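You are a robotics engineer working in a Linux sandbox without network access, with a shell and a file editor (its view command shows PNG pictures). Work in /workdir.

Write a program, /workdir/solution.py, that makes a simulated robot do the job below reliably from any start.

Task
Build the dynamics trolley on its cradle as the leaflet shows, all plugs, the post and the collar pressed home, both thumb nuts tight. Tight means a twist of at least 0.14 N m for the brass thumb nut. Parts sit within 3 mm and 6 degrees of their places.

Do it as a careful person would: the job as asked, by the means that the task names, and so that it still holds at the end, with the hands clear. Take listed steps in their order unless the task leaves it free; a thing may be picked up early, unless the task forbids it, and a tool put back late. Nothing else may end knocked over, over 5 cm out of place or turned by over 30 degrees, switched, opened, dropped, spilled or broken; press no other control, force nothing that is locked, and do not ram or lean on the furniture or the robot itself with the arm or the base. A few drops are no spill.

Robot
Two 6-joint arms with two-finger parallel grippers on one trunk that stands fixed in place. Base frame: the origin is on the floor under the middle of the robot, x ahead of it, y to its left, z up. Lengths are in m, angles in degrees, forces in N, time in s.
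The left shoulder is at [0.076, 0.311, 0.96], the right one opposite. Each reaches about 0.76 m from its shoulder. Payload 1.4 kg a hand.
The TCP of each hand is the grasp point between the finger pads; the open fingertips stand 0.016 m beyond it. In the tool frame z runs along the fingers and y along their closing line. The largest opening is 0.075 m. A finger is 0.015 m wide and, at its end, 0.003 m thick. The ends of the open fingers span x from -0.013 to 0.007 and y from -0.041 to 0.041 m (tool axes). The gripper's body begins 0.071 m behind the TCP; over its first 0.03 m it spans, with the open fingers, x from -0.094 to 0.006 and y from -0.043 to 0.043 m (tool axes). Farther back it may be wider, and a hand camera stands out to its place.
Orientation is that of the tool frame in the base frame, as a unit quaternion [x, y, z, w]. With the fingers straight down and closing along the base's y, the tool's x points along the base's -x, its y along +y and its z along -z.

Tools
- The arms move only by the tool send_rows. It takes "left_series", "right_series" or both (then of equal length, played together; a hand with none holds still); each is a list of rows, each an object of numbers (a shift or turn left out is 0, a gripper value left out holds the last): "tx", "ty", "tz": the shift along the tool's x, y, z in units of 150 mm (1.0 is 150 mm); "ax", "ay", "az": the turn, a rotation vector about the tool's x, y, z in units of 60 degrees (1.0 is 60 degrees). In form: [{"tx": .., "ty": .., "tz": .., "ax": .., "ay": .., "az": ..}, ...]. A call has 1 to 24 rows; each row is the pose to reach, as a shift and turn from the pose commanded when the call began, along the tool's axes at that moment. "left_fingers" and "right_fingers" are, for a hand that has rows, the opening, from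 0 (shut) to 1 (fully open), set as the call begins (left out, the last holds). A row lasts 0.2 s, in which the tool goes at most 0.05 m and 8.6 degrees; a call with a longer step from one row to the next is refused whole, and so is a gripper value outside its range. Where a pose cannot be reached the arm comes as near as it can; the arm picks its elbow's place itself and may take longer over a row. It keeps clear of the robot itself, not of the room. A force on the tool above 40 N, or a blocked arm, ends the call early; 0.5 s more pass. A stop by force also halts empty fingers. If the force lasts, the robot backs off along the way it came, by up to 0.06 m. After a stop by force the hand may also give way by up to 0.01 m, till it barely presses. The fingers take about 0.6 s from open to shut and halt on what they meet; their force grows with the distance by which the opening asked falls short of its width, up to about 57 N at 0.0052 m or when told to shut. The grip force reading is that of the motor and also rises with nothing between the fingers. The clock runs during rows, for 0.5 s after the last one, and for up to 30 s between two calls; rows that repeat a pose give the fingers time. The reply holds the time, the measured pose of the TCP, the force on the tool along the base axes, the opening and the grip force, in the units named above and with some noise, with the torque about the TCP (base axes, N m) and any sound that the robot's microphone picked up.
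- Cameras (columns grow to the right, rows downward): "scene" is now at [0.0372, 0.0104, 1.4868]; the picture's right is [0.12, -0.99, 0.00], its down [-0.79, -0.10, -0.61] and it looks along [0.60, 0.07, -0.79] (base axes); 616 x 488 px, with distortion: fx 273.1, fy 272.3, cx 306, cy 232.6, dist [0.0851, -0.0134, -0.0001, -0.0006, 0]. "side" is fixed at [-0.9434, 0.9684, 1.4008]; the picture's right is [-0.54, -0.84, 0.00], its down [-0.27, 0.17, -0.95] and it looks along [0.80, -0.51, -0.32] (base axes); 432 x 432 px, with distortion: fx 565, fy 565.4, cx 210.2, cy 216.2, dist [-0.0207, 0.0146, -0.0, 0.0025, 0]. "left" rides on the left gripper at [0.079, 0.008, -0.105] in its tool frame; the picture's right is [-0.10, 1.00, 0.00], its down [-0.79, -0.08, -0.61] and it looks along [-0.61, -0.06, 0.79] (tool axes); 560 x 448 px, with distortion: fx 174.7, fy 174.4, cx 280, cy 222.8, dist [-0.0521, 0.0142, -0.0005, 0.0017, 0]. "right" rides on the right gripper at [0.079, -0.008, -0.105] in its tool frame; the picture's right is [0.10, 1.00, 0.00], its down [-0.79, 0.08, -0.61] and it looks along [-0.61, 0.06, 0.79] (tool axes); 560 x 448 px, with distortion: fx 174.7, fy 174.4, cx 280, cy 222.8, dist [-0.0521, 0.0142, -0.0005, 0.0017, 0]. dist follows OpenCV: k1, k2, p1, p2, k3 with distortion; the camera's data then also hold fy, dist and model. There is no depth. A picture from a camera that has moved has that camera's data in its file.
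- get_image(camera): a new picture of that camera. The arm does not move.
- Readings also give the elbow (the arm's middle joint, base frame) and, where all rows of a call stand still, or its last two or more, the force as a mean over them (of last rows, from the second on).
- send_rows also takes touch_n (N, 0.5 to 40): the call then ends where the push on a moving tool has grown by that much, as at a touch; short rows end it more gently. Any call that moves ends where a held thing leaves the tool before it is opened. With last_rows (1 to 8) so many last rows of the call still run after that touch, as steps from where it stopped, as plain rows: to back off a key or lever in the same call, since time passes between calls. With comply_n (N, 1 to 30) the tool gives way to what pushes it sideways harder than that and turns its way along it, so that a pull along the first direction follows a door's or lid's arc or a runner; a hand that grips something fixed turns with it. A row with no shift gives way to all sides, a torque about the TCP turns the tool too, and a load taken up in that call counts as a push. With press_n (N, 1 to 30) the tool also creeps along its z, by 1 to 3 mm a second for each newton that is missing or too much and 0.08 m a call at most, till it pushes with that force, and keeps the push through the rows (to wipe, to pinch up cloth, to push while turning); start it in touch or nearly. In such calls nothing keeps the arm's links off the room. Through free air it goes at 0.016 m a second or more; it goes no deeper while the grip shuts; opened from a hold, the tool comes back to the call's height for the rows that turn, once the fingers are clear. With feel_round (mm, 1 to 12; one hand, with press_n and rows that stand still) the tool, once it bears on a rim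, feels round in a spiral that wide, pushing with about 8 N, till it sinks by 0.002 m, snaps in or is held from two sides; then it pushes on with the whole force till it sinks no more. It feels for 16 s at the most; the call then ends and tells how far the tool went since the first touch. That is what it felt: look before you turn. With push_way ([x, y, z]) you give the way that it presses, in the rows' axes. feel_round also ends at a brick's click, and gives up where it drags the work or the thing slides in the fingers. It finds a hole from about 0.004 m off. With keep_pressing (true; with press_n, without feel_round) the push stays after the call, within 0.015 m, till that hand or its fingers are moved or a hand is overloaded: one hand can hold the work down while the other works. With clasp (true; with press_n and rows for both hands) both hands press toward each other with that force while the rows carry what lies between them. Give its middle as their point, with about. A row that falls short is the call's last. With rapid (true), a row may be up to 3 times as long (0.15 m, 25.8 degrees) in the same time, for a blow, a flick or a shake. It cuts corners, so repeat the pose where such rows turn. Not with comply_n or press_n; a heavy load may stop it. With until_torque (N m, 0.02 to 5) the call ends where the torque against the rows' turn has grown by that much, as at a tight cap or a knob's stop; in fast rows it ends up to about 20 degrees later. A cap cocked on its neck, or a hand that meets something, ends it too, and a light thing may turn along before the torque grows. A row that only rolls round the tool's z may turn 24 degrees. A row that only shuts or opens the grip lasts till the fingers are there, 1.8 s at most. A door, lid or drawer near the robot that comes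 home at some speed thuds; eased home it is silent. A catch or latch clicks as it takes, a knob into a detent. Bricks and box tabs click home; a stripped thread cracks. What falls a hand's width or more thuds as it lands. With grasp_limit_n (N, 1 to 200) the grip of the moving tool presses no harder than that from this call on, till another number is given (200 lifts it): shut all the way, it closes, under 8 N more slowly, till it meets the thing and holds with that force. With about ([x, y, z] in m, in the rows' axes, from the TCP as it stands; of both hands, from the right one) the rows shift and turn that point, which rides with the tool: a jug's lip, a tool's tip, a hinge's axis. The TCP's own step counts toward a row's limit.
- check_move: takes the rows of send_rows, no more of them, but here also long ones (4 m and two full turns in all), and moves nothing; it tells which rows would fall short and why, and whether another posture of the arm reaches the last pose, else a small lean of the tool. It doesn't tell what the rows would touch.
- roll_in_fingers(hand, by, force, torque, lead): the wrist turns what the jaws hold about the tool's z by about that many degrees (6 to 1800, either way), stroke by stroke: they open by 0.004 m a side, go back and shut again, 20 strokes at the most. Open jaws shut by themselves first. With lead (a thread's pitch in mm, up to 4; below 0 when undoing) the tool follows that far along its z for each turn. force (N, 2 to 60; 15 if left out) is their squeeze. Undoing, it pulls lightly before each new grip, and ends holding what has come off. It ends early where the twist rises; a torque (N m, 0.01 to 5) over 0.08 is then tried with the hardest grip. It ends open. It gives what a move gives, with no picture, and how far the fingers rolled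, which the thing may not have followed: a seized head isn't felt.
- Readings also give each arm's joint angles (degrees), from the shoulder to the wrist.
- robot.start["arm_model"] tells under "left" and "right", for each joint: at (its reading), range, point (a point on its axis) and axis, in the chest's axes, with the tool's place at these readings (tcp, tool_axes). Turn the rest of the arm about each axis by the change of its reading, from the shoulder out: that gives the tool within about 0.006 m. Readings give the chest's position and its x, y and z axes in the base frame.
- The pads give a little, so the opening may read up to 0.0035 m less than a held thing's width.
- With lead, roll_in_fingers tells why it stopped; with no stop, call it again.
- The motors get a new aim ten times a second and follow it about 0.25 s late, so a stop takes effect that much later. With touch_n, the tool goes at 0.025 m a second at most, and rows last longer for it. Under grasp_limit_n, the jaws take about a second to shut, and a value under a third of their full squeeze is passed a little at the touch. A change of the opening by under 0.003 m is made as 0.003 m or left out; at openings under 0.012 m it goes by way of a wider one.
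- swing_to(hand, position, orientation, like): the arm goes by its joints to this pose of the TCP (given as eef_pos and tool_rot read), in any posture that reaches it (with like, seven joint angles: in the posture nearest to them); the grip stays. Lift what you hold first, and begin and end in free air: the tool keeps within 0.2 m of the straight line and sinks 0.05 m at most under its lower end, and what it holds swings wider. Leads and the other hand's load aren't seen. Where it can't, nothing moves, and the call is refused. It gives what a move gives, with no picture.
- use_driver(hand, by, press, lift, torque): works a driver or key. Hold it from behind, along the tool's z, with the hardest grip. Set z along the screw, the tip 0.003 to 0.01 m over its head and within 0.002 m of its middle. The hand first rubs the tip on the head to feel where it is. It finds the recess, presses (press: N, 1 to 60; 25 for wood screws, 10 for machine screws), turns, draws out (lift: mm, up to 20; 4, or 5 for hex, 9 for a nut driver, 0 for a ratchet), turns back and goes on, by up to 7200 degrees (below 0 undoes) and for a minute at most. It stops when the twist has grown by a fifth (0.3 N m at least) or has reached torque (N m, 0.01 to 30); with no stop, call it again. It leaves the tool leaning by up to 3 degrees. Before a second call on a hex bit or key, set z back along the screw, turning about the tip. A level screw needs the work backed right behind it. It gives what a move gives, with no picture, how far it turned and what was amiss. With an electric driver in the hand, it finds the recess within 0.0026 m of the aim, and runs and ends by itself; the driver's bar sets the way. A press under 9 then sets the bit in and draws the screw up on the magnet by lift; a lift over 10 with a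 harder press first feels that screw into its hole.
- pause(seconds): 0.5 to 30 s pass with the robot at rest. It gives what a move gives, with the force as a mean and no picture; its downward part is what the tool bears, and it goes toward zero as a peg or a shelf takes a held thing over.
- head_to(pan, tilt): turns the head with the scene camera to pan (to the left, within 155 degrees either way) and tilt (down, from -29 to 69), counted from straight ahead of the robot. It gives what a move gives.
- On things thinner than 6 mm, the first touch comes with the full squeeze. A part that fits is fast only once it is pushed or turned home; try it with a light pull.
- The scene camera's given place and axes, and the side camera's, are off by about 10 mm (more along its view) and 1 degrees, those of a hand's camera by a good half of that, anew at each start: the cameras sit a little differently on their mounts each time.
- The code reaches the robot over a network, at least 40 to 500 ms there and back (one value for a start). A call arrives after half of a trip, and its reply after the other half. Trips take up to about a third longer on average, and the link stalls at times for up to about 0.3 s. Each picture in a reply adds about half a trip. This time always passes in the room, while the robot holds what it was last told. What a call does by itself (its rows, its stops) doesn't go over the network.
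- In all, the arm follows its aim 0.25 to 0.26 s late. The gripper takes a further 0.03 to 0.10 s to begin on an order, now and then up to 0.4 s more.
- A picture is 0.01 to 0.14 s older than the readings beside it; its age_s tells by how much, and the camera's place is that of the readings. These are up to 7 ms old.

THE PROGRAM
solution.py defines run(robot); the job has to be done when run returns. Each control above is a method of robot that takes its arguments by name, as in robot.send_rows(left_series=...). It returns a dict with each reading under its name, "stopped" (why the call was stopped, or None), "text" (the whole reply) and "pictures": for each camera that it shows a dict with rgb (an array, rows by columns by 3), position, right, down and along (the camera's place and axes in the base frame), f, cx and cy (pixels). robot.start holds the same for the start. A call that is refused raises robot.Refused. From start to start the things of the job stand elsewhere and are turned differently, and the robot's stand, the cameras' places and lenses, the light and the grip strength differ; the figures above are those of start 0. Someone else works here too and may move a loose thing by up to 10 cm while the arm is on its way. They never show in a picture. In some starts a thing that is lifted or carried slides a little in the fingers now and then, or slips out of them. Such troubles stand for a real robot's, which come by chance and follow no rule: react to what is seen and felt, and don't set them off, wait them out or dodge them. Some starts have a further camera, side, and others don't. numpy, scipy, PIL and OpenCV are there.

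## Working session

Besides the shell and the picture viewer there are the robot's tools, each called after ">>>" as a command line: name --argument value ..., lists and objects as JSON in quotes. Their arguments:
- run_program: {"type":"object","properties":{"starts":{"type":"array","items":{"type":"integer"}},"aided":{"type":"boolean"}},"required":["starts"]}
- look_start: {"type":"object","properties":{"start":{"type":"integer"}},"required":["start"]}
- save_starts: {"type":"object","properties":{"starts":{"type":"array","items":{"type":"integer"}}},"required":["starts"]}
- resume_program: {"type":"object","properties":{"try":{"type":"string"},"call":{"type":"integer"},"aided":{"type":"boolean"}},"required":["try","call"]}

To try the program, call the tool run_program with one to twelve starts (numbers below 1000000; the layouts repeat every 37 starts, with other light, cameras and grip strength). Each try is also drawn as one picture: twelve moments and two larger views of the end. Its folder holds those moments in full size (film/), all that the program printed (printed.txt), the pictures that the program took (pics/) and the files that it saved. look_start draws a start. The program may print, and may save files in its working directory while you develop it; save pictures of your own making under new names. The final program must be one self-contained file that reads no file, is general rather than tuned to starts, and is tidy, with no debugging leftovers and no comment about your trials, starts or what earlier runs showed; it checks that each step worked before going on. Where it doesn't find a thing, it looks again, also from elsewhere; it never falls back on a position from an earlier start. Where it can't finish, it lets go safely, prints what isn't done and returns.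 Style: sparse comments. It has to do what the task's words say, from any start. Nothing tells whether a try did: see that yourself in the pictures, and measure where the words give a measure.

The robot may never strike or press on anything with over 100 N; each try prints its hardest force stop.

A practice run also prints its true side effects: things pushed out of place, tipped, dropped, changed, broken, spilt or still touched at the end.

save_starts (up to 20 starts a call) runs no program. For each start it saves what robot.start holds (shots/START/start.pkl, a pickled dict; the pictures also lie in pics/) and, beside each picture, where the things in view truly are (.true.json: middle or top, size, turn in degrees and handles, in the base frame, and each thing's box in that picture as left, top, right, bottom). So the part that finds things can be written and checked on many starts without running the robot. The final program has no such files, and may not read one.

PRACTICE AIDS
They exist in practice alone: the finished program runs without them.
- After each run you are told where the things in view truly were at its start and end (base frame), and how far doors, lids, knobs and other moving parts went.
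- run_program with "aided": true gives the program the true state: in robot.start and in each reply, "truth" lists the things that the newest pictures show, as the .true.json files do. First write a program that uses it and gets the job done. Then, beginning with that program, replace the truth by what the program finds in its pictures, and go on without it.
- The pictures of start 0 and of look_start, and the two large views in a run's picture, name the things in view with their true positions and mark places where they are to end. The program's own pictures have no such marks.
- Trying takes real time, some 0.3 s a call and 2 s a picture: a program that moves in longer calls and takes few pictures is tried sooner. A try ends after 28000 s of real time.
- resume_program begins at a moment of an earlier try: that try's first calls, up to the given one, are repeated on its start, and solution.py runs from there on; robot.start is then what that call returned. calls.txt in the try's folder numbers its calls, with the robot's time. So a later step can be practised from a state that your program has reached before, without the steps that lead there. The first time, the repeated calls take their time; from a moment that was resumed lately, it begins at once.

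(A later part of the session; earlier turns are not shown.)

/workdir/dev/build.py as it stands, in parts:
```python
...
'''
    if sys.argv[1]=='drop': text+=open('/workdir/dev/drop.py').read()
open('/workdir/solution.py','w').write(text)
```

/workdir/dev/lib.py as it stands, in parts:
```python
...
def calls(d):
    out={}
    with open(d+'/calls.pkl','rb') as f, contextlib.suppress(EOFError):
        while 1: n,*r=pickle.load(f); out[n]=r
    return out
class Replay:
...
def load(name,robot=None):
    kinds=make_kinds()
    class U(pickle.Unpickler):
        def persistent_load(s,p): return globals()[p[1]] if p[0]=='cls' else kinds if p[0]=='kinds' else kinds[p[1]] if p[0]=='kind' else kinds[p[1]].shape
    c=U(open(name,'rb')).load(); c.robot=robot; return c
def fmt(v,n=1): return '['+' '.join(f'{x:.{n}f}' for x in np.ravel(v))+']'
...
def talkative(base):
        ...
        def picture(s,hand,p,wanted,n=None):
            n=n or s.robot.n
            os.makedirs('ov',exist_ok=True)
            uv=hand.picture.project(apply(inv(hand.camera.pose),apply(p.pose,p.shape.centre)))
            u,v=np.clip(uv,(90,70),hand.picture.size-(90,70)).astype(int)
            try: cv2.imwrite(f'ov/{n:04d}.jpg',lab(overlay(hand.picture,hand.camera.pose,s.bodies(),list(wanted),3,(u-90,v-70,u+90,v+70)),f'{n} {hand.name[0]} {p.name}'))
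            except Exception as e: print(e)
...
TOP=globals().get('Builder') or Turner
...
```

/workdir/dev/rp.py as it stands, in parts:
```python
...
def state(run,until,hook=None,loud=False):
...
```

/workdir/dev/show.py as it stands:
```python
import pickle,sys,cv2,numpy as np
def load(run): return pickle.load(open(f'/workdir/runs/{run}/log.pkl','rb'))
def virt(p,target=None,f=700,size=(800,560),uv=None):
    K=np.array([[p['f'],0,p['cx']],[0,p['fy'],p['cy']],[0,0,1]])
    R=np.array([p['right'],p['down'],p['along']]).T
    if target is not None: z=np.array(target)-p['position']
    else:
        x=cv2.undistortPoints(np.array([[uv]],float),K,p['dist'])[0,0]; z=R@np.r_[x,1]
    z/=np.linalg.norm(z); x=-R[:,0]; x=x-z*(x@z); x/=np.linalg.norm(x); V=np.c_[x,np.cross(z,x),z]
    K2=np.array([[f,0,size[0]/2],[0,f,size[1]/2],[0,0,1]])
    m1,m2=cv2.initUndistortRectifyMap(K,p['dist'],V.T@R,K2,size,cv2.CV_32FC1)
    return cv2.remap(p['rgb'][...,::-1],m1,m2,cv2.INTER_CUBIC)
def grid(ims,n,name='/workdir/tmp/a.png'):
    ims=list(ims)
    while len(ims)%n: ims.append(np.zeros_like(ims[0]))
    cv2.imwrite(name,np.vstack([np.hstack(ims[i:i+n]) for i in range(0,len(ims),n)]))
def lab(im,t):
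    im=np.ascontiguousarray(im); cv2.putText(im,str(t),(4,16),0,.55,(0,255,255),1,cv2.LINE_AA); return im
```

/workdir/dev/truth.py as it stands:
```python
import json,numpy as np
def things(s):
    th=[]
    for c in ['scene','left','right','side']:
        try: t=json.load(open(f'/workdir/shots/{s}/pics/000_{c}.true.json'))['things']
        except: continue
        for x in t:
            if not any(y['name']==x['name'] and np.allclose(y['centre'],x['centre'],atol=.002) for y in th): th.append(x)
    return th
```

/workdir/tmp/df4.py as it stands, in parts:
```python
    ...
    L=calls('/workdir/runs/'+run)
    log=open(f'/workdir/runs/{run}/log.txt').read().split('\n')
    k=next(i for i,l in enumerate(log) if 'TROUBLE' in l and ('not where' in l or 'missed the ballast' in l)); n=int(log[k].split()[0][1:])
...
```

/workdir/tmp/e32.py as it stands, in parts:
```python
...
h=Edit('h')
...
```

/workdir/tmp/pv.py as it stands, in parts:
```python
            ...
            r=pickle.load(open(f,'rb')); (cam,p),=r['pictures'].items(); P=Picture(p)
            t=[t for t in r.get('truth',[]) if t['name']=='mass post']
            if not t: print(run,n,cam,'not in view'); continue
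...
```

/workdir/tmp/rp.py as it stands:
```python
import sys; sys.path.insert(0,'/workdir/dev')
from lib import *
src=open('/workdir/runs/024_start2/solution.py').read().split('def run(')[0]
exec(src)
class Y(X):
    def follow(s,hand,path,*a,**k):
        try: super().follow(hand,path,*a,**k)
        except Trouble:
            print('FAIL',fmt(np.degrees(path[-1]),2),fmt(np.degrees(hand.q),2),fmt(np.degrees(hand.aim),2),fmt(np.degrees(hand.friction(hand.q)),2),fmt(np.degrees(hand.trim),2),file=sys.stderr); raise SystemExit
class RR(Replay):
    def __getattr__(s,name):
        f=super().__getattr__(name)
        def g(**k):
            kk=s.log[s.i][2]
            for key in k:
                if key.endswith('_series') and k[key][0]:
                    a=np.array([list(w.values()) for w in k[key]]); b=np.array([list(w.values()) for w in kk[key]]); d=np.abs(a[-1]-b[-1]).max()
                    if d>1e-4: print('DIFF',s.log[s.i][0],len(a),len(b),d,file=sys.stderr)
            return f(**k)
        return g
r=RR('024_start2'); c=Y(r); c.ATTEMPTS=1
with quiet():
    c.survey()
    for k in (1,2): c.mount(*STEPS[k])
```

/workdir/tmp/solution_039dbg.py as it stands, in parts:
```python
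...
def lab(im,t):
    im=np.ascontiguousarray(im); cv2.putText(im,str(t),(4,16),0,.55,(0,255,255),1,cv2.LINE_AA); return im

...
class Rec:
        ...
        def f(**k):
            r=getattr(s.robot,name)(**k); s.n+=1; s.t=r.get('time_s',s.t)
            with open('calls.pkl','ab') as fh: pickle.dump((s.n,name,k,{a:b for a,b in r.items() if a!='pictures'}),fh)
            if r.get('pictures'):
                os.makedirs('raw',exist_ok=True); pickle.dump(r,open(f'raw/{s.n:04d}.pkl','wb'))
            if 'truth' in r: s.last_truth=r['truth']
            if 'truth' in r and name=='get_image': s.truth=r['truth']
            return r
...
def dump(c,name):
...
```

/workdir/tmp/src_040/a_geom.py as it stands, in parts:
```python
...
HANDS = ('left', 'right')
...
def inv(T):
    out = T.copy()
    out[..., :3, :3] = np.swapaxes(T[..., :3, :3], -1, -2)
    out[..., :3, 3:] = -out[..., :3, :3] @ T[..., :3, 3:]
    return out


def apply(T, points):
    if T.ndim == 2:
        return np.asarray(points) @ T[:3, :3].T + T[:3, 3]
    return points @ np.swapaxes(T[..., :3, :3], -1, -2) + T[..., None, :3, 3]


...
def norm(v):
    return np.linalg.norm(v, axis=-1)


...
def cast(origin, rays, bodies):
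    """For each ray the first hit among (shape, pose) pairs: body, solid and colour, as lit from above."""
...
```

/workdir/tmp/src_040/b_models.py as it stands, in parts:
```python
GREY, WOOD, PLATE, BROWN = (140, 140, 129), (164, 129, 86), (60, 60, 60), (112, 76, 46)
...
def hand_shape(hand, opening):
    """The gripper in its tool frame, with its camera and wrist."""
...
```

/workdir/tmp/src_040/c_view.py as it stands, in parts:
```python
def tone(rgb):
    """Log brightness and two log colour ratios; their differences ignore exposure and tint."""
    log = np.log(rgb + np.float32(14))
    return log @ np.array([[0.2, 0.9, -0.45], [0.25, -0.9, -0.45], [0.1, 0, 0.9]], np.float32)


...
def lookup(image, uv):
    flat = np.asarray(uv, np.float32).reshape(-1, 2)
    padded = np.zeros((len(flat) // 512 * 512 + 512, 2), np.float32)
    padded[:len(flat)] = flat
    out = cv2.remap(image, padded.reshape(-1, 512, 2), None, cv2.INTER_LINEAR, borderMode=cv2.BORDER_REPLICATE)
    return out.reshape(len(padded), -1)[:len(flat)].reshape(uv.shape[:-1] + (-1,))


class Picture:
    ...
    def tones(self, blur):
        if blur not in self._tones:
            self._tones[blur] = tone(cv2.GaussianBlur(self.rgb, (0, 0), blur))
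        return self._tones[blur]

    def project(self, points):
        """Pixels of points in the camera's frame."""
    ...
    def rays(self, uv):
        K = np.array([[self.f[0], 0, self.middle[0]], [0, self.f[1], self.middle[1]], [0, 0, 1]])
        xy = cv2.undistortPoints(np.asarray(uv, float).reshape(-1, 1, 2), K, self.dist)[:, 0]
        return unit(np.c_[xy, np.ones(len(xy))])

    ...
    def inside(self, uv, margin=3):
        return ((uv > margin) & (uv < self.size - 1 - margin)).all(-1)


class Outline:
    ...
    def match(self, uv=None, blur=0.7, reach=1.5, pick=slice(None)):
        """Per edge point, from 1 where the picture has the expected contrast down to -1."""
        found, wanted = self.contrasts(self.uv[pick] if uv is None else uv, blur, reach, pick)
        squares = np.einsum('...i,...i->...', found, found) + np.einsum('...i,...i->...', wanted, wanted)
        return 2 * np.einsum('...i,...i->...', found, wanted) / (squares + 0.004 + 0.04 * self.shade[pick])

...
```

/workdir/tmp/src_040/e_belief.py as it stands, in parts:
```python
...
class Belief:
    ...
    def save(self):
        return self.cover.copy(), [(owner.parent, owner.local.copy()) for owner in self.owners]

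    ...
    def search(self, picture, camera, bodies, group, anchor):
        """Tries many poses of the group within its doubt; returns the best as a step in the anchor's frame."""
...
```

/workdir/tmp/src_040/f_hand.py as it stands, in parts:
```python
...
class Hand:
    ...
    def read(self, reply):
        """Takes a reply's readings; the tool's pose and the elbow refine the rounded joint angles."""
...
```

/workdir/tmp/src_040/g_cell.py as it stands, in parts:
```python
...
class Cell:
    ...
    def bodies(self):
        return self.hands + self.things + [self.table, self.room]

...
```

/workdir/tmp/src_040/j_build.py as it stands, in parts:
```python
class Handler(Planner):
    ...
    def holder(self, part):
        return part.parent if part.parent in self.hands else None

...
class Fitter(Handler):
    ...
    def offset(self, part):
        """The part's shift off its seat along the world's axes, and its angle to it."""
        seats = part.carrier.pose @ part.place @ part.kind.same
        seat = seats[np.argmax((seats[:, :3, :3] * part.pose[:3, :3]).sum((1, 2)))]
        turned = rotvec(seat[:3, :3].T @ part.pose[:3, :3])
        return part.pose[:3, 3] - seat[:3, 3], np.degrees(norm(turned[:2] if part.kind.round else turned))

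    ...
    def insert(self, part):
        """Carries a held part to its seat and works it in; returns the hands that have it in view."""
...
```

```bash
cd /workdir && cat dev/rp.py; cat tmp/pk.py; cd tmp; OMP_NUM_THREADS=1 python3 pk.py 039 | cut -c1-200;  cat ../src/e_belief.py | sed -n 60,176p
```

```text
"""state(run, call): the builder as it was at that call of a dbg run (SRC must be that run's source)"""
from lib import *
import lib
Dev=talkative(TOP)
def state(run,until,hook=None,loud=False):
    d=f'/workdir/runs/{run}'; ns=[int(os.path.basename(f)[1:-4]) for f in glob.glob(d+'/s[0-9]*.pkl')]; n=max([k for k in ns if k<=until],default=0)
    r=Again(run,n,until); cwd=os.getcwd(); os.makedirs('/workdir/tmp/rp',exist_ok=True); os.chdir('/workdir/tmp/rp')
    with contextlib.redirect_stdout(sys.stdout if loud else open('log.txt','w')):
        if n: c=load(f'{d}/s{n}.pkl',r); del c.todo[0]
        else: c=Dev(r)
        if hook: hook(c)
        try:
            if not n: c.persist('looking round',lambda a:c.survey())
            while c.todo: c.mount(*c.todo[0]); del c.todo[0]
            c.persist('putting the board back',c.put_back)
        except Again.Halt: pass
    os.chdir(cwd); return c
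def wire(hand,items,centre,half=45,S=6):
    pic,cam=hand.picture,hand.camera.pose; u,v=pic.project(apply(inv(cam),centre)).astype(int)
    im=cv2.resize(np.clip(pic.rgb[v-half:v+half,u-half:u+half,::-1],0,255).astype(np.uint8),None,fx=S,fy=S,interpolation=cv2.INTER_CUBIC)
    for pts,col in items:
        for q in (pic.project(apply(inv(cam),pts))-(u-half,v-half)+.5)*S: cv2.circle(im,tuple(int(x) for x in q),1,col,-1)
    return cv2.rotate(im,cv2.ROTATE_180)
def circle(T,x,y,z,r): return apply(T,np.array([(x+r*np.cos(a),y+r*np.sin(a),z) for a in np.arange(0,6.28,.3)]))
import sys,glob,re
for d in sorted(sum((glob.glob(f'/workdir/runs/{r}_*') for r in sys.argv[1:]),[])):
    out=[];n=0;last=0
    for l in open(d+'/log.txt'):
        if ' ENTER ' in l: n+=1
        m=re.match(r'#(\d+) \d+s DONE (\d+) (\w+)',l)
        if m: out.append(f'{m[3][:3]}{n}'); n=0
    print(d[-12:],' '.join(out))
039_start225 whe1 whe1 bal1 kee3 kee1 tow9 buf1 dec1 nut1 nut5 pos7 bra1 bra1 red1 cli5 col1 car1
039_start235 whe1 whe1 bal1 kee2 kee1 tow13 buf1 dec1 nut1 nut1
039_start241 whe1 whe1 bal1 kee10 kee1 tow2 buf5 dec1 nut1 nut1 pos2 bra2 bra3 red1 cli5 col1 car1
039_start242 whe2 whe2 bal1 kee1 kee2 tow1 buf11 dec14 nut1 nut3 pos1 bra2 bra1 red1 cli1 col5 car1
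039_start244 whe1 whe1 bal1 kee1 kee2 tow2 buf2 dec4 nut1 nut2 pos1 bra1 bra2 red1 cli2 col1 car1
039_start246 whe1 whe1 bal1 kee1 kee1 tow1 buf1 dec1
039_start247 whe1 whe1 bal1 kee1 kee19 tow3 buf5 dec4 nut1 nut2 pos1 bra1 bra1 red1 cli1 col1 car1
039_start249 whe1 whe1 bal1 kee1 kee12 tow2 buf10 dec2 nut1 nut1 pos1 bra1 bra1 red1 cli4 col1 car1
039_start250 whe2 whe1 bal1 kee1 kee1 tow1 buf2 dec2 nut1 nut10 pos2 bra2 bra1 red1 cli2 col1 car1
039_start251 whe5 whe1 bal2 kee2 kee2 tow28 buf16 dec1 nut1 nut1 pos1 bra2 bra1 red1 cli1 col1 car1
039_start254 whe1 whe1 bal1 kee1 kee1 tow1 buf1
039_start258 whe1 whe1 bal1 kee2 kee1 tow1 buf2 dec1 nut1 nut6 pos1 bra1 bra1 red1 cli1 col2 car1
            pick = self.random.permutation(len(outline.uv))[:200]
            steps = self.random.multivariate_normal(np.zeros(6), cloud, count, check_valid='ignore')
            steps[0] = 0
            shifts = np.einsum('nij,kj->kni', outline.motion()[pick] @ twist_map(frame @ best), steps)
            if blur > 1 and np.median(norm(shifts)) < 1.2 * blur:
                continue
            total = steps + unstep(best)
            score = outline.match(outline.uv[pick] + shifts, blur, 1.2 * blur + 0.7, pick).mean(1)
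            top = np.argsort(0.002 * ((total @ prior) * total).sum(1) - score)[:25]
            best, cloud = best @ step(steps[top[0]]), np.cov(steps[top].T) + 0.02 * cloud
        return unstep(best)

    def fit(self, picture, camera, bodies, group):
        """Matches a group that moves as one to the picture; returns how well each body shows."""
        saved, anchor, n = self.save(), group[0], len(self.cover)
        wanted = [bodies.index(b) for b in group]

        def trace():
            return Outline(picture, camera.pose, [(b.shape, b.pose) for b in bodies], wanted)

        outline, total = trace(), np.zeros(n)
        if len(outline.uv) < 10:
            return {}
        A = self.between(anchor, camera)
        motion = outline.motion() @ twist_map(anchor.pose) @ A
        if np.median(((motion @ self.cover) * motion).sum((1, 2))) > 1.0:
            found = self.search(picture, camera, bodies, group, anchor)
            total = self.cover @ A.T @ np.linalg.solve(A @ self.cover @ A.T + 1e-12 * np.eye(6), found)
            self.nudge(total)
            outline = trace()
        for reach in (3, 2, 2):
            if len(outline.uv) < 10:
                self.restore(saved)
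                return {}
            offset, weight = outline.measure(outline.uv, reach)
            across = np.einsum('ni,nij->nj', outline.normal, outline.motion())
            members = [(outline.body == k, bodies[k].twists() - camera.twists()) for k in wanted if k in outline.body]
            change = np.zeros(n)
            for _ in range(4):
                H, g = np.zeros((n, n)), np.zeros(n)
                for own, twists in members:
                    J, r = across[own], offset[own]
                    w = weight[own] / (1 + ((r - J @ (twists @ change)) / (reach / 3)) ** 2)
                    w /= 0.3 ** 2 * (1 + w.sum() / 60)
                    # Blur may swell or shrink a whole outline, so its size says little.
                    swell = J.T @ w / (w.sum() + 0.25 ** -2)
                    H += twists.T @ (J.T @ (J * w[:, None]) - np.outer(swell, J.T @ w)) @ twists
                    g += twists.T @ (J.T @ (w * r) - swell * (w @ r))
                after = np.linalg.solve(np.eye(n) + self.cover @ H, self.cover)
                change = after @ (g + H @ total) - total
            self.nudge(change)
            total += change
            outline = trace()
            if norm(change @ np.swapaxes(motion, 1, 2)).max() < 0.4:
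                break
        match = outline.match() if len(outline.uv) else np.zeros(0)
        if len(match) < 10 or match.mean() < 0.22:
            self.restore(saved)
            return {b: 0.0 for b in group}
        self.cover = (after + after.T) / 2
        return {bodies[k]: match[outline.body == k].mean() for k in wanted if (outline.body == k).sum() >= 8}

    def see(self, picture, camera, bodies, wanted):
        """Learns from one picture, group by group, the large and well known things first."""
        todo, scores = list(wanted), {}
        while todo:
            anchor = todo[0]
            slack = [np.diag(self.doubt(b, anchor)) @ np.repeat([1, b.shape.radius ** 2], 3) for b in todo]
            group = [b for b, s in zip(todo, slack) if s < 2.0 ** 2]
            scores.update(self.fit(picture, camera, bodies, group))
            todo = [b for b in todo if b not in group]
        return scores


class Body:
    """A rigid thing, placed relative to its parent."""

    def __init__(self, belief, name, shape, parent, local, sigma):
        self.belief, self.name, self.shape, self.parent, self.local = belief, name, shape, parent, local.copy()
        self.slot = belief.enrol(self, sigma)

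    @property
    def pose(self):
        return self.local if self.parent is None else self.parent.pose @ self.local

    @property
    def middle(self):
        return apply(self.pose, self.shape.centre) if self.shape else self.pose[:3, 3]

    def nudge(self, change):
        self.local = self.local @ step(change)

    def twists(self):
        out = np.zeros((6, len(self.belief.cover))) if self.parent is None else self.parent.twists()
        out[:, self.slot] = twist_map(self.pose)
        return out

    def attach(self, parent):
        """Gives the body a new parent and leaves it where it is."""
        F = np.eye(len(self.belief.cover))
        F[self.slot] = self.belief.between(self, parent)
        self.belief.cover = F @ self.belief.cover @ F.T
        self.parent, self.local = parent, inv(parent.pose) @ self.pose

    def loosen(self, sigma, frame=None):
        """Adds doubt, given about the body's middle along the axes of a frame (the world's if None)."""
        axes = at(*self.middle)
        if frame is not None:
            axes[:3, :3] = frame[:3, :3]
        G = twist_map(inv(self.pose) @ axes) * sigma
        self.belief.cover[self.slot, self.slot] += G @ G.T

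    def put(self, parent, local, sigma):
        """Forgets what was known and starts again from this place."""
        self.parent, self.local = parent, local.copy()
        self.belief.cover[self.slot] = self.belief.cover[:, self.slot] = 0
        self.loosen(sigma)
```

```bash
cd /workdir/tmp && cat > ga.py <<'E'
import sys,re; sys.path.insert(0,'/workdir/dev')
from rp import *
out=[]
for run in sys.argv[2:]:
    d='/workdir/runs/'+run; n=0; jobs=[]; prev=0
    for l in open(d+'/log.txt'):
        if ' ENTER ' in l: n+=1
        m=re.match(r'#(\d+) \d+s DONE (\d+) (\w+)',l)
        if m:
            if n>=4 and m[3] not in ('ballast',) and prev: jobs.append((prev,int(m[1])))
            n=0; prev=int(m[1])
    for a,b in jobs:
        rows=[]
        def hook(c):
            cl=type(c); st={}
            def seen_shift(part):
                import inspect as I
                fr=[f.frame for f in I.stack() if f.function=='insert']
                return None
            def peck(part,eyes):
                g=cl.peck(c,part,eyes)
                for _ in g:
                    loc=g.gi_frame.f_locals; hand=loc['hand']; st.update(axes=loc['axes'],best=loc['best'],b=c.offset(part)[0][:]@loc['axes'].T,m=None,k=loc['k'])
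                    yield
            def gauge(part):
                hand=c.holder(part); saved=c.belief.save(); r=cl.gauge(c,part); return r
            look=c.look
            def look2(hand,*w):
                r=cl.look(c,hand,*w)
                if sys._getframe(1).f_code.co_name=='gauge' and st and st['m'] is None: st['m']=c.offset(c.current)[0]@st['axes'].T
                return r
            def has_entered(part):
                r=cl.has_entered(c,part)
                if st: rows.append((part.name,st['k'],st['best'],st['b'],st['m'],r))
                return r
            c.peck,c.look,c.has_entered=peck,look2,has_entered
        try: state(run,b-1,hook)
        except Exception as e: print('ERR',run,a,repr(e)[:80])
        out.append((run,a,rows)); pickle.dump(out,open(f'/workdir/tmp/ga{sys.argv[1]}.pkl','wb'))
        if rows: print(run[-3:],rows[0][0],' '.join(('|' if k==0 else '')+f"{bs[0]+b_[0]:+.1f}"+(f"({m[0]-b_[0]:+.1f})" if m is not None else '')+('*' if r else '') for _,k,bs,b_,m,r in rows),flush=True)
E
export OMP_NUM_THREADS=1 OPENBLAS_NUM_THREADS=1 SRC=/workdir/tmp/src_039
(timeout 560 python3 ga.py 1 039_start225 039_start235 039_start241 039_start242 039_start244 > ga1.txt 2>&1 &  timeout 560 python3 ga.py 2 039_start247 039_start249 039_start250 039_start251 039_start258 > ga2.txt 2>&1; wait); cat ga1.txt ga2.txt
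```

```text
225 tow eye |-1.4(+0.0) -2.7(-7.3) +1.3(+0.9) +1.2(+1.2) +3.5(-0.3) -1.8(+1.2) -1.0(-1.4) +3.7(+1.3) -0.3(+0.4)*
225 nut |-3.8(+0.8) +1.1 -0.9 -1.4(-2.7) -2.5(+1.2)*
225 post |-2.1(-0.3) -0.2(-0.5) |+1.8(+0.2) +1.9(-0.9) -0.9(-0.8) -1.3(-1.3) -0.4(+0.8)*
225 clip |-1.0(+0.9) -0.8(+0.5) -1.8(+0.6) +1.4(+0.5) -1.1(+1.5)*
235 tow eye |-0.2(-0.4) -3.1(-0.2) -0.9(-0.3) +0.4(-0.9) +0.7(+0.1) -1.7(-0.3) +0.3(-0.8) -3.2(-0.9) -1.2(-0.1) -0.6(-0.3) +3.1(-0.8) +0.0(-1.1) |+0.1(-0.7)*
241 keeper |+0.1 -0.4 +1.8 -1.9 -0.3(+0.4) -2.1 +2.9 +1.6 -3.9 -0.9(+0.9)*
241 buffer |-1.1(+1.4) +0.1(+0.8) -1.0(+0.7) +3.9 -0.5(+0.7)*
241 clip |-2.5(+0.6) -0.8(+0.4) +0.1(-0.1) -1.3(+0.1) +0.3(+0.1)*
242 buffer |-2.7(+0.0) -2.1(+0.6) -3.4(+2.0) -5.2(+3.2) -4.9(+1.5) -0.4(+1.7) -0.7(+2.3) -3.2(+2.6) -3.8(+1.3) -1.9(+1.4) -3.7(+2.3)*
242 deck |-1.0 -3.1 +0.8 -3.0 +0.9 -1.3 -1.5 -1.1 +3.1 -1.8 +1.3 -1.0 |-0.4 -0.7(-0.7)*
242 collar |-0.3(+1.4) +1.4(+1.5) +0.6(+0.9) -1.0(+0.8) -2.6(+0.5)*
244 deck |+0.8 -0.6 +3.2 -2.3(+0.7)*
247 keeper |-0.7 +0.3 +0.3 -0.9 +0.1 +2.7 -0.1 -3.4 -0.1 +2.9 -2.5 +1.2 |-0.1 +0.7 +3.6 -2.3 -0.3 +4.5 -0.0(+0.7)*
247 buffer |-1.6 -0.4 +2.0 -2.1 -1.2(+1.7)*
247 deck |-0.3 +2.5 -0.3 -1.0(-0.5)*
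249 keeper |+0.6 +1.4 -1.0 +0.3 -1.0 +2.8 -2.2(+0.0) +2.9 -2.9 +0.1 +1.2 -0.9(-0.2)*
249 buffer |-0.4(-0.8) +0.6(-0.3) +0.0(+0.0) -2.0(-0.4) -2.1(-1.0) -1.4(-0.6) -0.3 +2.2 -3.3(+0.1) -1.0(+0.7)*
249 clip |+1.4(+0.3) -2.1(-0.3) -1.7(-0.8) +1.1(-1.3)*
250 nut |-0.0 -1.2 -0.3 -0.9 +2.5 -2.6 -0.7 +1.3 +2.2 -1.2(+1.2)*
251 tow eye |-3.0(+0.6) -0.9(-0.2) -2.3(+0.5) -1.6(+0.4) -2.0(+1.0) -1.7(+0.7) -1.6(+0.4) -0.6(+0.2) -0.0(+0.4) -4.4(+0.3) -1.7(+0.1) -0.3(-0.4) |-4.6(+1.0) -2.9(+0.8) +0.9(+0.6) -2.9(+0.7) -1.3(+0.5) +2.2(-0.0) -1.6(+0.7) -1.5(+0.4) -1.2(-0.4) -7.8(-0.0) -5.0(+0.0) -1.6(-0.3) |+0.5(+0.2) +1.1(+0.1) +1.9(+0.3) -2.4(+1.7)*
251 buffer |-2.6(-0.5) -4.6(-1.8) -2.3(-0.4) +7.8 -5.0(-0.8) -0.1 -3.5(+0.5) +2.3 -0.7 +18.9 -2.5 |-1.2(-0.1) -1.4(-0.6) +2.9(-0.4) -7.4(+0.4) +1.4(-1.6)*
258 nut |-0.8 +1.9 +0.1 +0.6 -2.6(+0.2) -2.3(+2.0)*
```

```bash
cd /workdir/tmp && unset SRC; cat > mvd.py <<'E'
# when did resting things move (aided runs)
import sys; sys.path.insert(0,'/workdir/dev')
from lib import *
for d in sorted(glob.glob('/workdir/runs/'+sys.argv[1]+'_*')):
    L=calls(d); last=None
    for n,(nm,k,r) in L.items():
        ts=[t for t in r.get('truth',[]) if t['name']=='timing card']
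        if ts:
            c=np.array(ts[0]['centre'])*1000
            if last is not None and norm(c-last)>4 and c[2]<792 and last[2]<792: print(d[-3:],n,nm,fmt(c-last,0),r.get('right_eef_pos'),r.get('right_ft_force'),r.get('left_eef_pos'))
            last=c
E
OMP_NUM_THREADS=1 python3 mvd.py 040; sed -n '/^#76[0-9]/,/^#793/p' ../runs/040_start261/log.txt | cut -c1-150 | tail -22
```

```text
261 783 send_rows [25 20 0] [0.4127, -0.3329, 0.8185] [-0.3, 0.4, -0.7] [0.2884, 0.4505, 0.979]
262 1726 send_rows [-33 -5 0] [0.3987, -0.2269, 0.7783] [6.5, -1.0, -0.8] [0.2872, 0.4494, 0.9808]
#760 1359s   gauge 0.1 [-1.2 -0.6 -1.6]0 T[-1.5 0.4 -1.9]/0 F[-1 -0 7]
#761 1361s HOME nut True [-0.2 -0.0 1.0]0 T[-1.5 0.4 -1.9]/0 F[-4 -1 -1]
#764 1364s   look r cradle 0.54
#765 1364s   look l cradle 0.56
#765 1364s   locate rl 0.68 moved [-0.4 -0.2 0.0][-1.0 2.2 1.0] T[-1.0 -0.1 -2.0]/0 
#765 1364s REVIEW nut 0.68 [-0.8 0.4 0.1]2 T[-1.6 0.1 -1.8]/0
#766 1371s DONE 9 nut cpu 160
#770 1379s PLAN post 4.3 [('r', 11, 50)] 1s
#772 1384s   look r board 0.79 post 0.16
#774 1387s   look r board 0.79 post 0.23
#779 1394s   closed 10.9/11.2 [-0.6 -0.9 -0.2][-0.1 -0.3 0.1]
#780 1394s   look r board 0.86 post 0.31
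#782 1398s DROP post [-2 -3 -7] [413 -334 803]
#786 1403s TROUBLE Trouble dropped on purpose grasp2891<pick_up2542<bring2573<fit2649<act2798
Fitting the post, attempt 1: dropped on purpose.
#793 1415s   TRUTH brass mass [26 27 -0] [0.526, -0.146, 0.776] 176.0 0
```

```bash
cd /workdir/tmp && cat > ps.py <<'E'
import sys,re; sys.path.insert(0,'/workdir/dev')
from rp import *
lib.Builder=Dev; exec(open('/workdir/dev/drop.py').read(),vars(lib))
os.makedirs('posts',exist_ok=True)
for s in sys.argv[1:]:
    run='040_start'+s; log=open(f'/workdir/runs/{run}/log.txt').read()
    a=int(re.search(r'#(\d+) \S+ DROP post',log)[1]); b=int(re.search(r'#(\d+) \S+ (FAILED post|DONE 10)',log)[1])
    def hook(c):
        cl=type(c)
        def look(hand,*w):
            r=cl.look(c,hand,*w)
            t=[t for t in c.robot.truth or [] if t['name']=='mass post']
            if sys._getframe(1).f_code.co_name=='inspect' and t:
                f=sys._getframe(1).f_locals
                pickle.dump(dict(n=c.robot.n,spot=f['spot'],truth=t[0],all=c.robot.truth,camera=hand.camera.pose,raw=f'/workdir/runs/{run}/raw/{c.robot.n:04d}.pkl',
                    poses=[(b.name,b.pose) for b in c.bodies()],openings=[h.opening for h in c.hands]),open(f'/workdir/tmp/posts/{s}_{c.robot.n:04d}.pkl','wb'))
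            return r
        c.look=look
    try: state(run,min(b,a+130)-1,hook)
    except Exception as e: print('ERR',run,repr(e)[:200])
E
export OMP_NUM_THREADS=1 OPENBLAS_NUM_THREADS=1 SRC=/workdir/tmp/src_040
(timeout 570 python3 ps.py 260 261 262 264 & timeout 570 python3 ps.py 265 267 268 276; wait); ls posts | wc -l; python3 - <<'E'
import glob,pickle,numpy as np
last=None
for f in sorted(glob.glob('/workdir/tmp/posts/*.pkl')):
    d=pickle.load(open(f,'rb')); t=d['truth']; c=np.array(t['centre'])*1000; dist=np.linalg.norm((c-d['spot'])[:2])
    key=(f[-12:-9],tuple(np.round(c/3)))
    if key!=last: print('\n',f[-12:-9],c,t['yaw'],t['tilt'],end=': ')
    last=key; print(f"{d['n']}({dist:.0f})",end=' ')
E
```

```text
169

 260 [ 310. -444.  784.] -171.0 32: 812(250) 814(250) 816(28) 818(28) 821(477) 824(477) 829(1205) 831(1205) 833(1208) 835(1208) 840(228) 842(228) 844(199) 846(199) 855(36) 857(36) 859(28) 861(28) 863(89) 865(89) 867(67) 869(67) 874(1204) 876(1204) 878(1209) 880(1209) 885(223) 887(223) 889(474) 891(474) 897(250) 899(250) 901(89) 903(89) 
 260 [ 310. -442.  783.] -171.0 33: 924(109) 926(109) 
 261 [ 475. -601.  746.] -119.0 90: 793(259) 795(259) 797(263) 799(263) 817(263) 819(263) 839(385) 842(385) 845(289) 847(289) 849(351) 851(351) 854(240) 857(240) 863(1214) 865(1214) 867(95) 869(95) 872(1244) 874(1244) 880(262) 883(262) 886(234) 888(234) 893(1227) 896(1227) 898(330) 900(330) 902(385) 905(385) 
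 262 [ 381. -279.  768.] -65.0 90: 1040(11) 1042(11) 
 264 [ 410. -493.  778.] 142.0 0: 2132(37) 2135(37) 2159(38) 2162(38) 2164(57) 2166(57) 2190(38) 2192(38) 2217(38) 2219(38) 2221(57) 2224(57) 2232(38) 2235(38) 2237(29) 
 265 [ 394. -357.  791.] -180.0 0: 1196(36) 1198(36) 1217(32) 
 265 [ 444. -337.  768.] 158.0 90: 1220(55) 1222(75) 1224(75) 1226(574) 1228(574) 1230(176) 1232(176) 1239(16) 1242(16) 1249(51) 1252(51) 1255(5) 1257(5) 1259(180) 1262(180) 1265(64) 1267(64) 1272(16) 1274(16) 1277(574) 1280(574) 1286(20) 1288(20) 1293(16) 1295(16) 1302(54) 1304(54) 1306(13) 1308(13) 
 267 [ 365. -583.  746.] 87.0 90: 893(27) 895(27) 
 268 [ 432. -391.  791.] -175.0 0: 984(47) 986(47) 988(252) 990(252) 992(278) 994(278) 999(20) 1001(20) 
 268 [  73. -299.    6.] -105.0 90: 1024(484) 1026(484) 1028(386) 1030(386) 1033(875) 1036(875) 1038(908) 1040(908) 1047(450) 1050(450) 1055(440) 1057(440) 1059(534) 1061(534) 1067(936) 1069(936) 1076(908) 1078(908) 1080(916) 1083(916) 1086(878) 1088(878) 1090(933) 1092(933) 
 276 [ 368. -328.  791.] -176.0 0: 870(22) 872(22) 
 276 [508. -21.   6.] -48.0 90: 893(309) 896(309) 898(344) 900(344) 921(312) 923(312) 945(306) 947(306) 949(346) 951(346) 953(265) 955(265) 957(346) 959(346) 964(323) 966(323) 968(323) 970(323) 
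```

```bash
cd /workdir/tmp && unset SRC && cat > od.py <<'E'
import sys; sys.path.insert(0,'/workdir/dev')
from lib import *
Dev=talkative(TOP)
import lib; lib.Builder=Dev; exec(open('/workdir/dev/drop.py').read(),vars(lib))
base={}
def case(f):
    d=pickle.load(open(f,'rb')); s=f[-12:-9]
    if s not in base:
        fs=sorted(glob.glob(f'/workdir/runs/040_start{s}/s[0-9]*.pkl'),key=lambda f:int(os.path.basename(f)[1:-4])); base[s]=load(fs[2])
    c=base[s]; shapes=[hand_shape(h,round(o)) for h,o in zip(HANDS,d['openings'])]+[b.shape for b in c.bodies()[2:]]
    d['scene']=[(sh,T) for sh,(n,T) in zip(shapes,d['poses'])]
    d['picture']=Picture(next(iter(pickle.load(open(d['raw'],'rb'))['pictures'].values())))
    return d
def oddness(picture,camera,scene,point,R=100):
    corner=picture.project(apply(inv(camera),point)).astype(int)-R
    uv=(np.stack(np.meshgrid(np.arange(2*R),np.arange(2*R)),-1)+corner).astype(float)
    body,solid,colour=cast(camera[:3,3],picture.rays(uv)@camera[:3,:3].T,scene)
    known=tone(np.abs(colour).astype(np.float32)); seen=(colour[:,0]>=0)&picture.inside(uv).ravel()
    off=lookup(picture.tones(0.7),uv).reshape(-1,3)-known
    keys=body*100+solid
    whole=np.median(off[seen],0); 
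    for key in np.unique(keys[seen]):
        m=seen&(keys==key); off[m]-=np.median(off[m],0) if m.sum()>3000 else whole
    off=off.reshape(2*R,2*R,3); known=known.reshape(off.shape); seen=seen.reshape(2*R,2*R)
    way=(tone(np.array(GREY))-known)[...,1:]
    greyer=np.clip((off[...,1:]*way).sum(-1)/((way**2).sum(-1)+0.02),0,1)
    light=(np.clip(off[...,0]*300+128,0,255)*seen+128*~seen).astype(np.uint8)
    streak=np.abs(light.astype(np.float32)-cv2.medianBlur(light,31))/300
    streak=cv2.morphologyEx(np.clip(streak/0.1,0,1),cv2.MORPH_CLOSE,np.ones((5,5)))
    odd=np.where(norm(way)>0.2,greyer,streak)*seen
    odd=cv2.morphologyEx(odd.astype(np.float32),cv2.MORPH_OPEN,np.ones((4,4)))
    return odd,seen,corner
if __name__=='__main__':
    ims=[]
    for a in sys.argv[1:]:
        d=case(f'posts/{a}.pkl'); p=np.array(d['truth']['centre'])*1000 if d['truth']['centre'][2]>.7 else d['spot']
        t=time.time(); odd,seen,(u,v)=oddness(d['picture'],d['camera'],d['scene'],p); R=100
        uv=(np.stack(np.meshgrid(np.arange(2*R),np.arange(2*R)),-1)+(u,v)).astype(float)
        rgb=np.clip(lookup(d['picture'].rgb,uv),0,255)[...,::-1].astype(np.uint8); g=np.stack([odd*255+~seen*120,odd*255,odd*255],-1).astype(np.uint8)
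        ims.append(lab(np.ascontiguousarray(np.hstack([rgb[::-1,::-1],g[::-1,::-1]])),a))
    print(time.time()-t); grid(ims,4)
E
OMP_NUM_THREADS=1 python3 od.py 260_0816 260_0818 260_0855 260_0857 261_0867 261_0869 262_1040 262_1042 264_2132 264_2135 264_2159 264_2162 265_1196 265_1198 265_1239 265_1242 267_0893 267_0895 268_0984 268_0986 268_0999 268_1001 276_0870 276_0872
```

```text
0.0368962287902832
```

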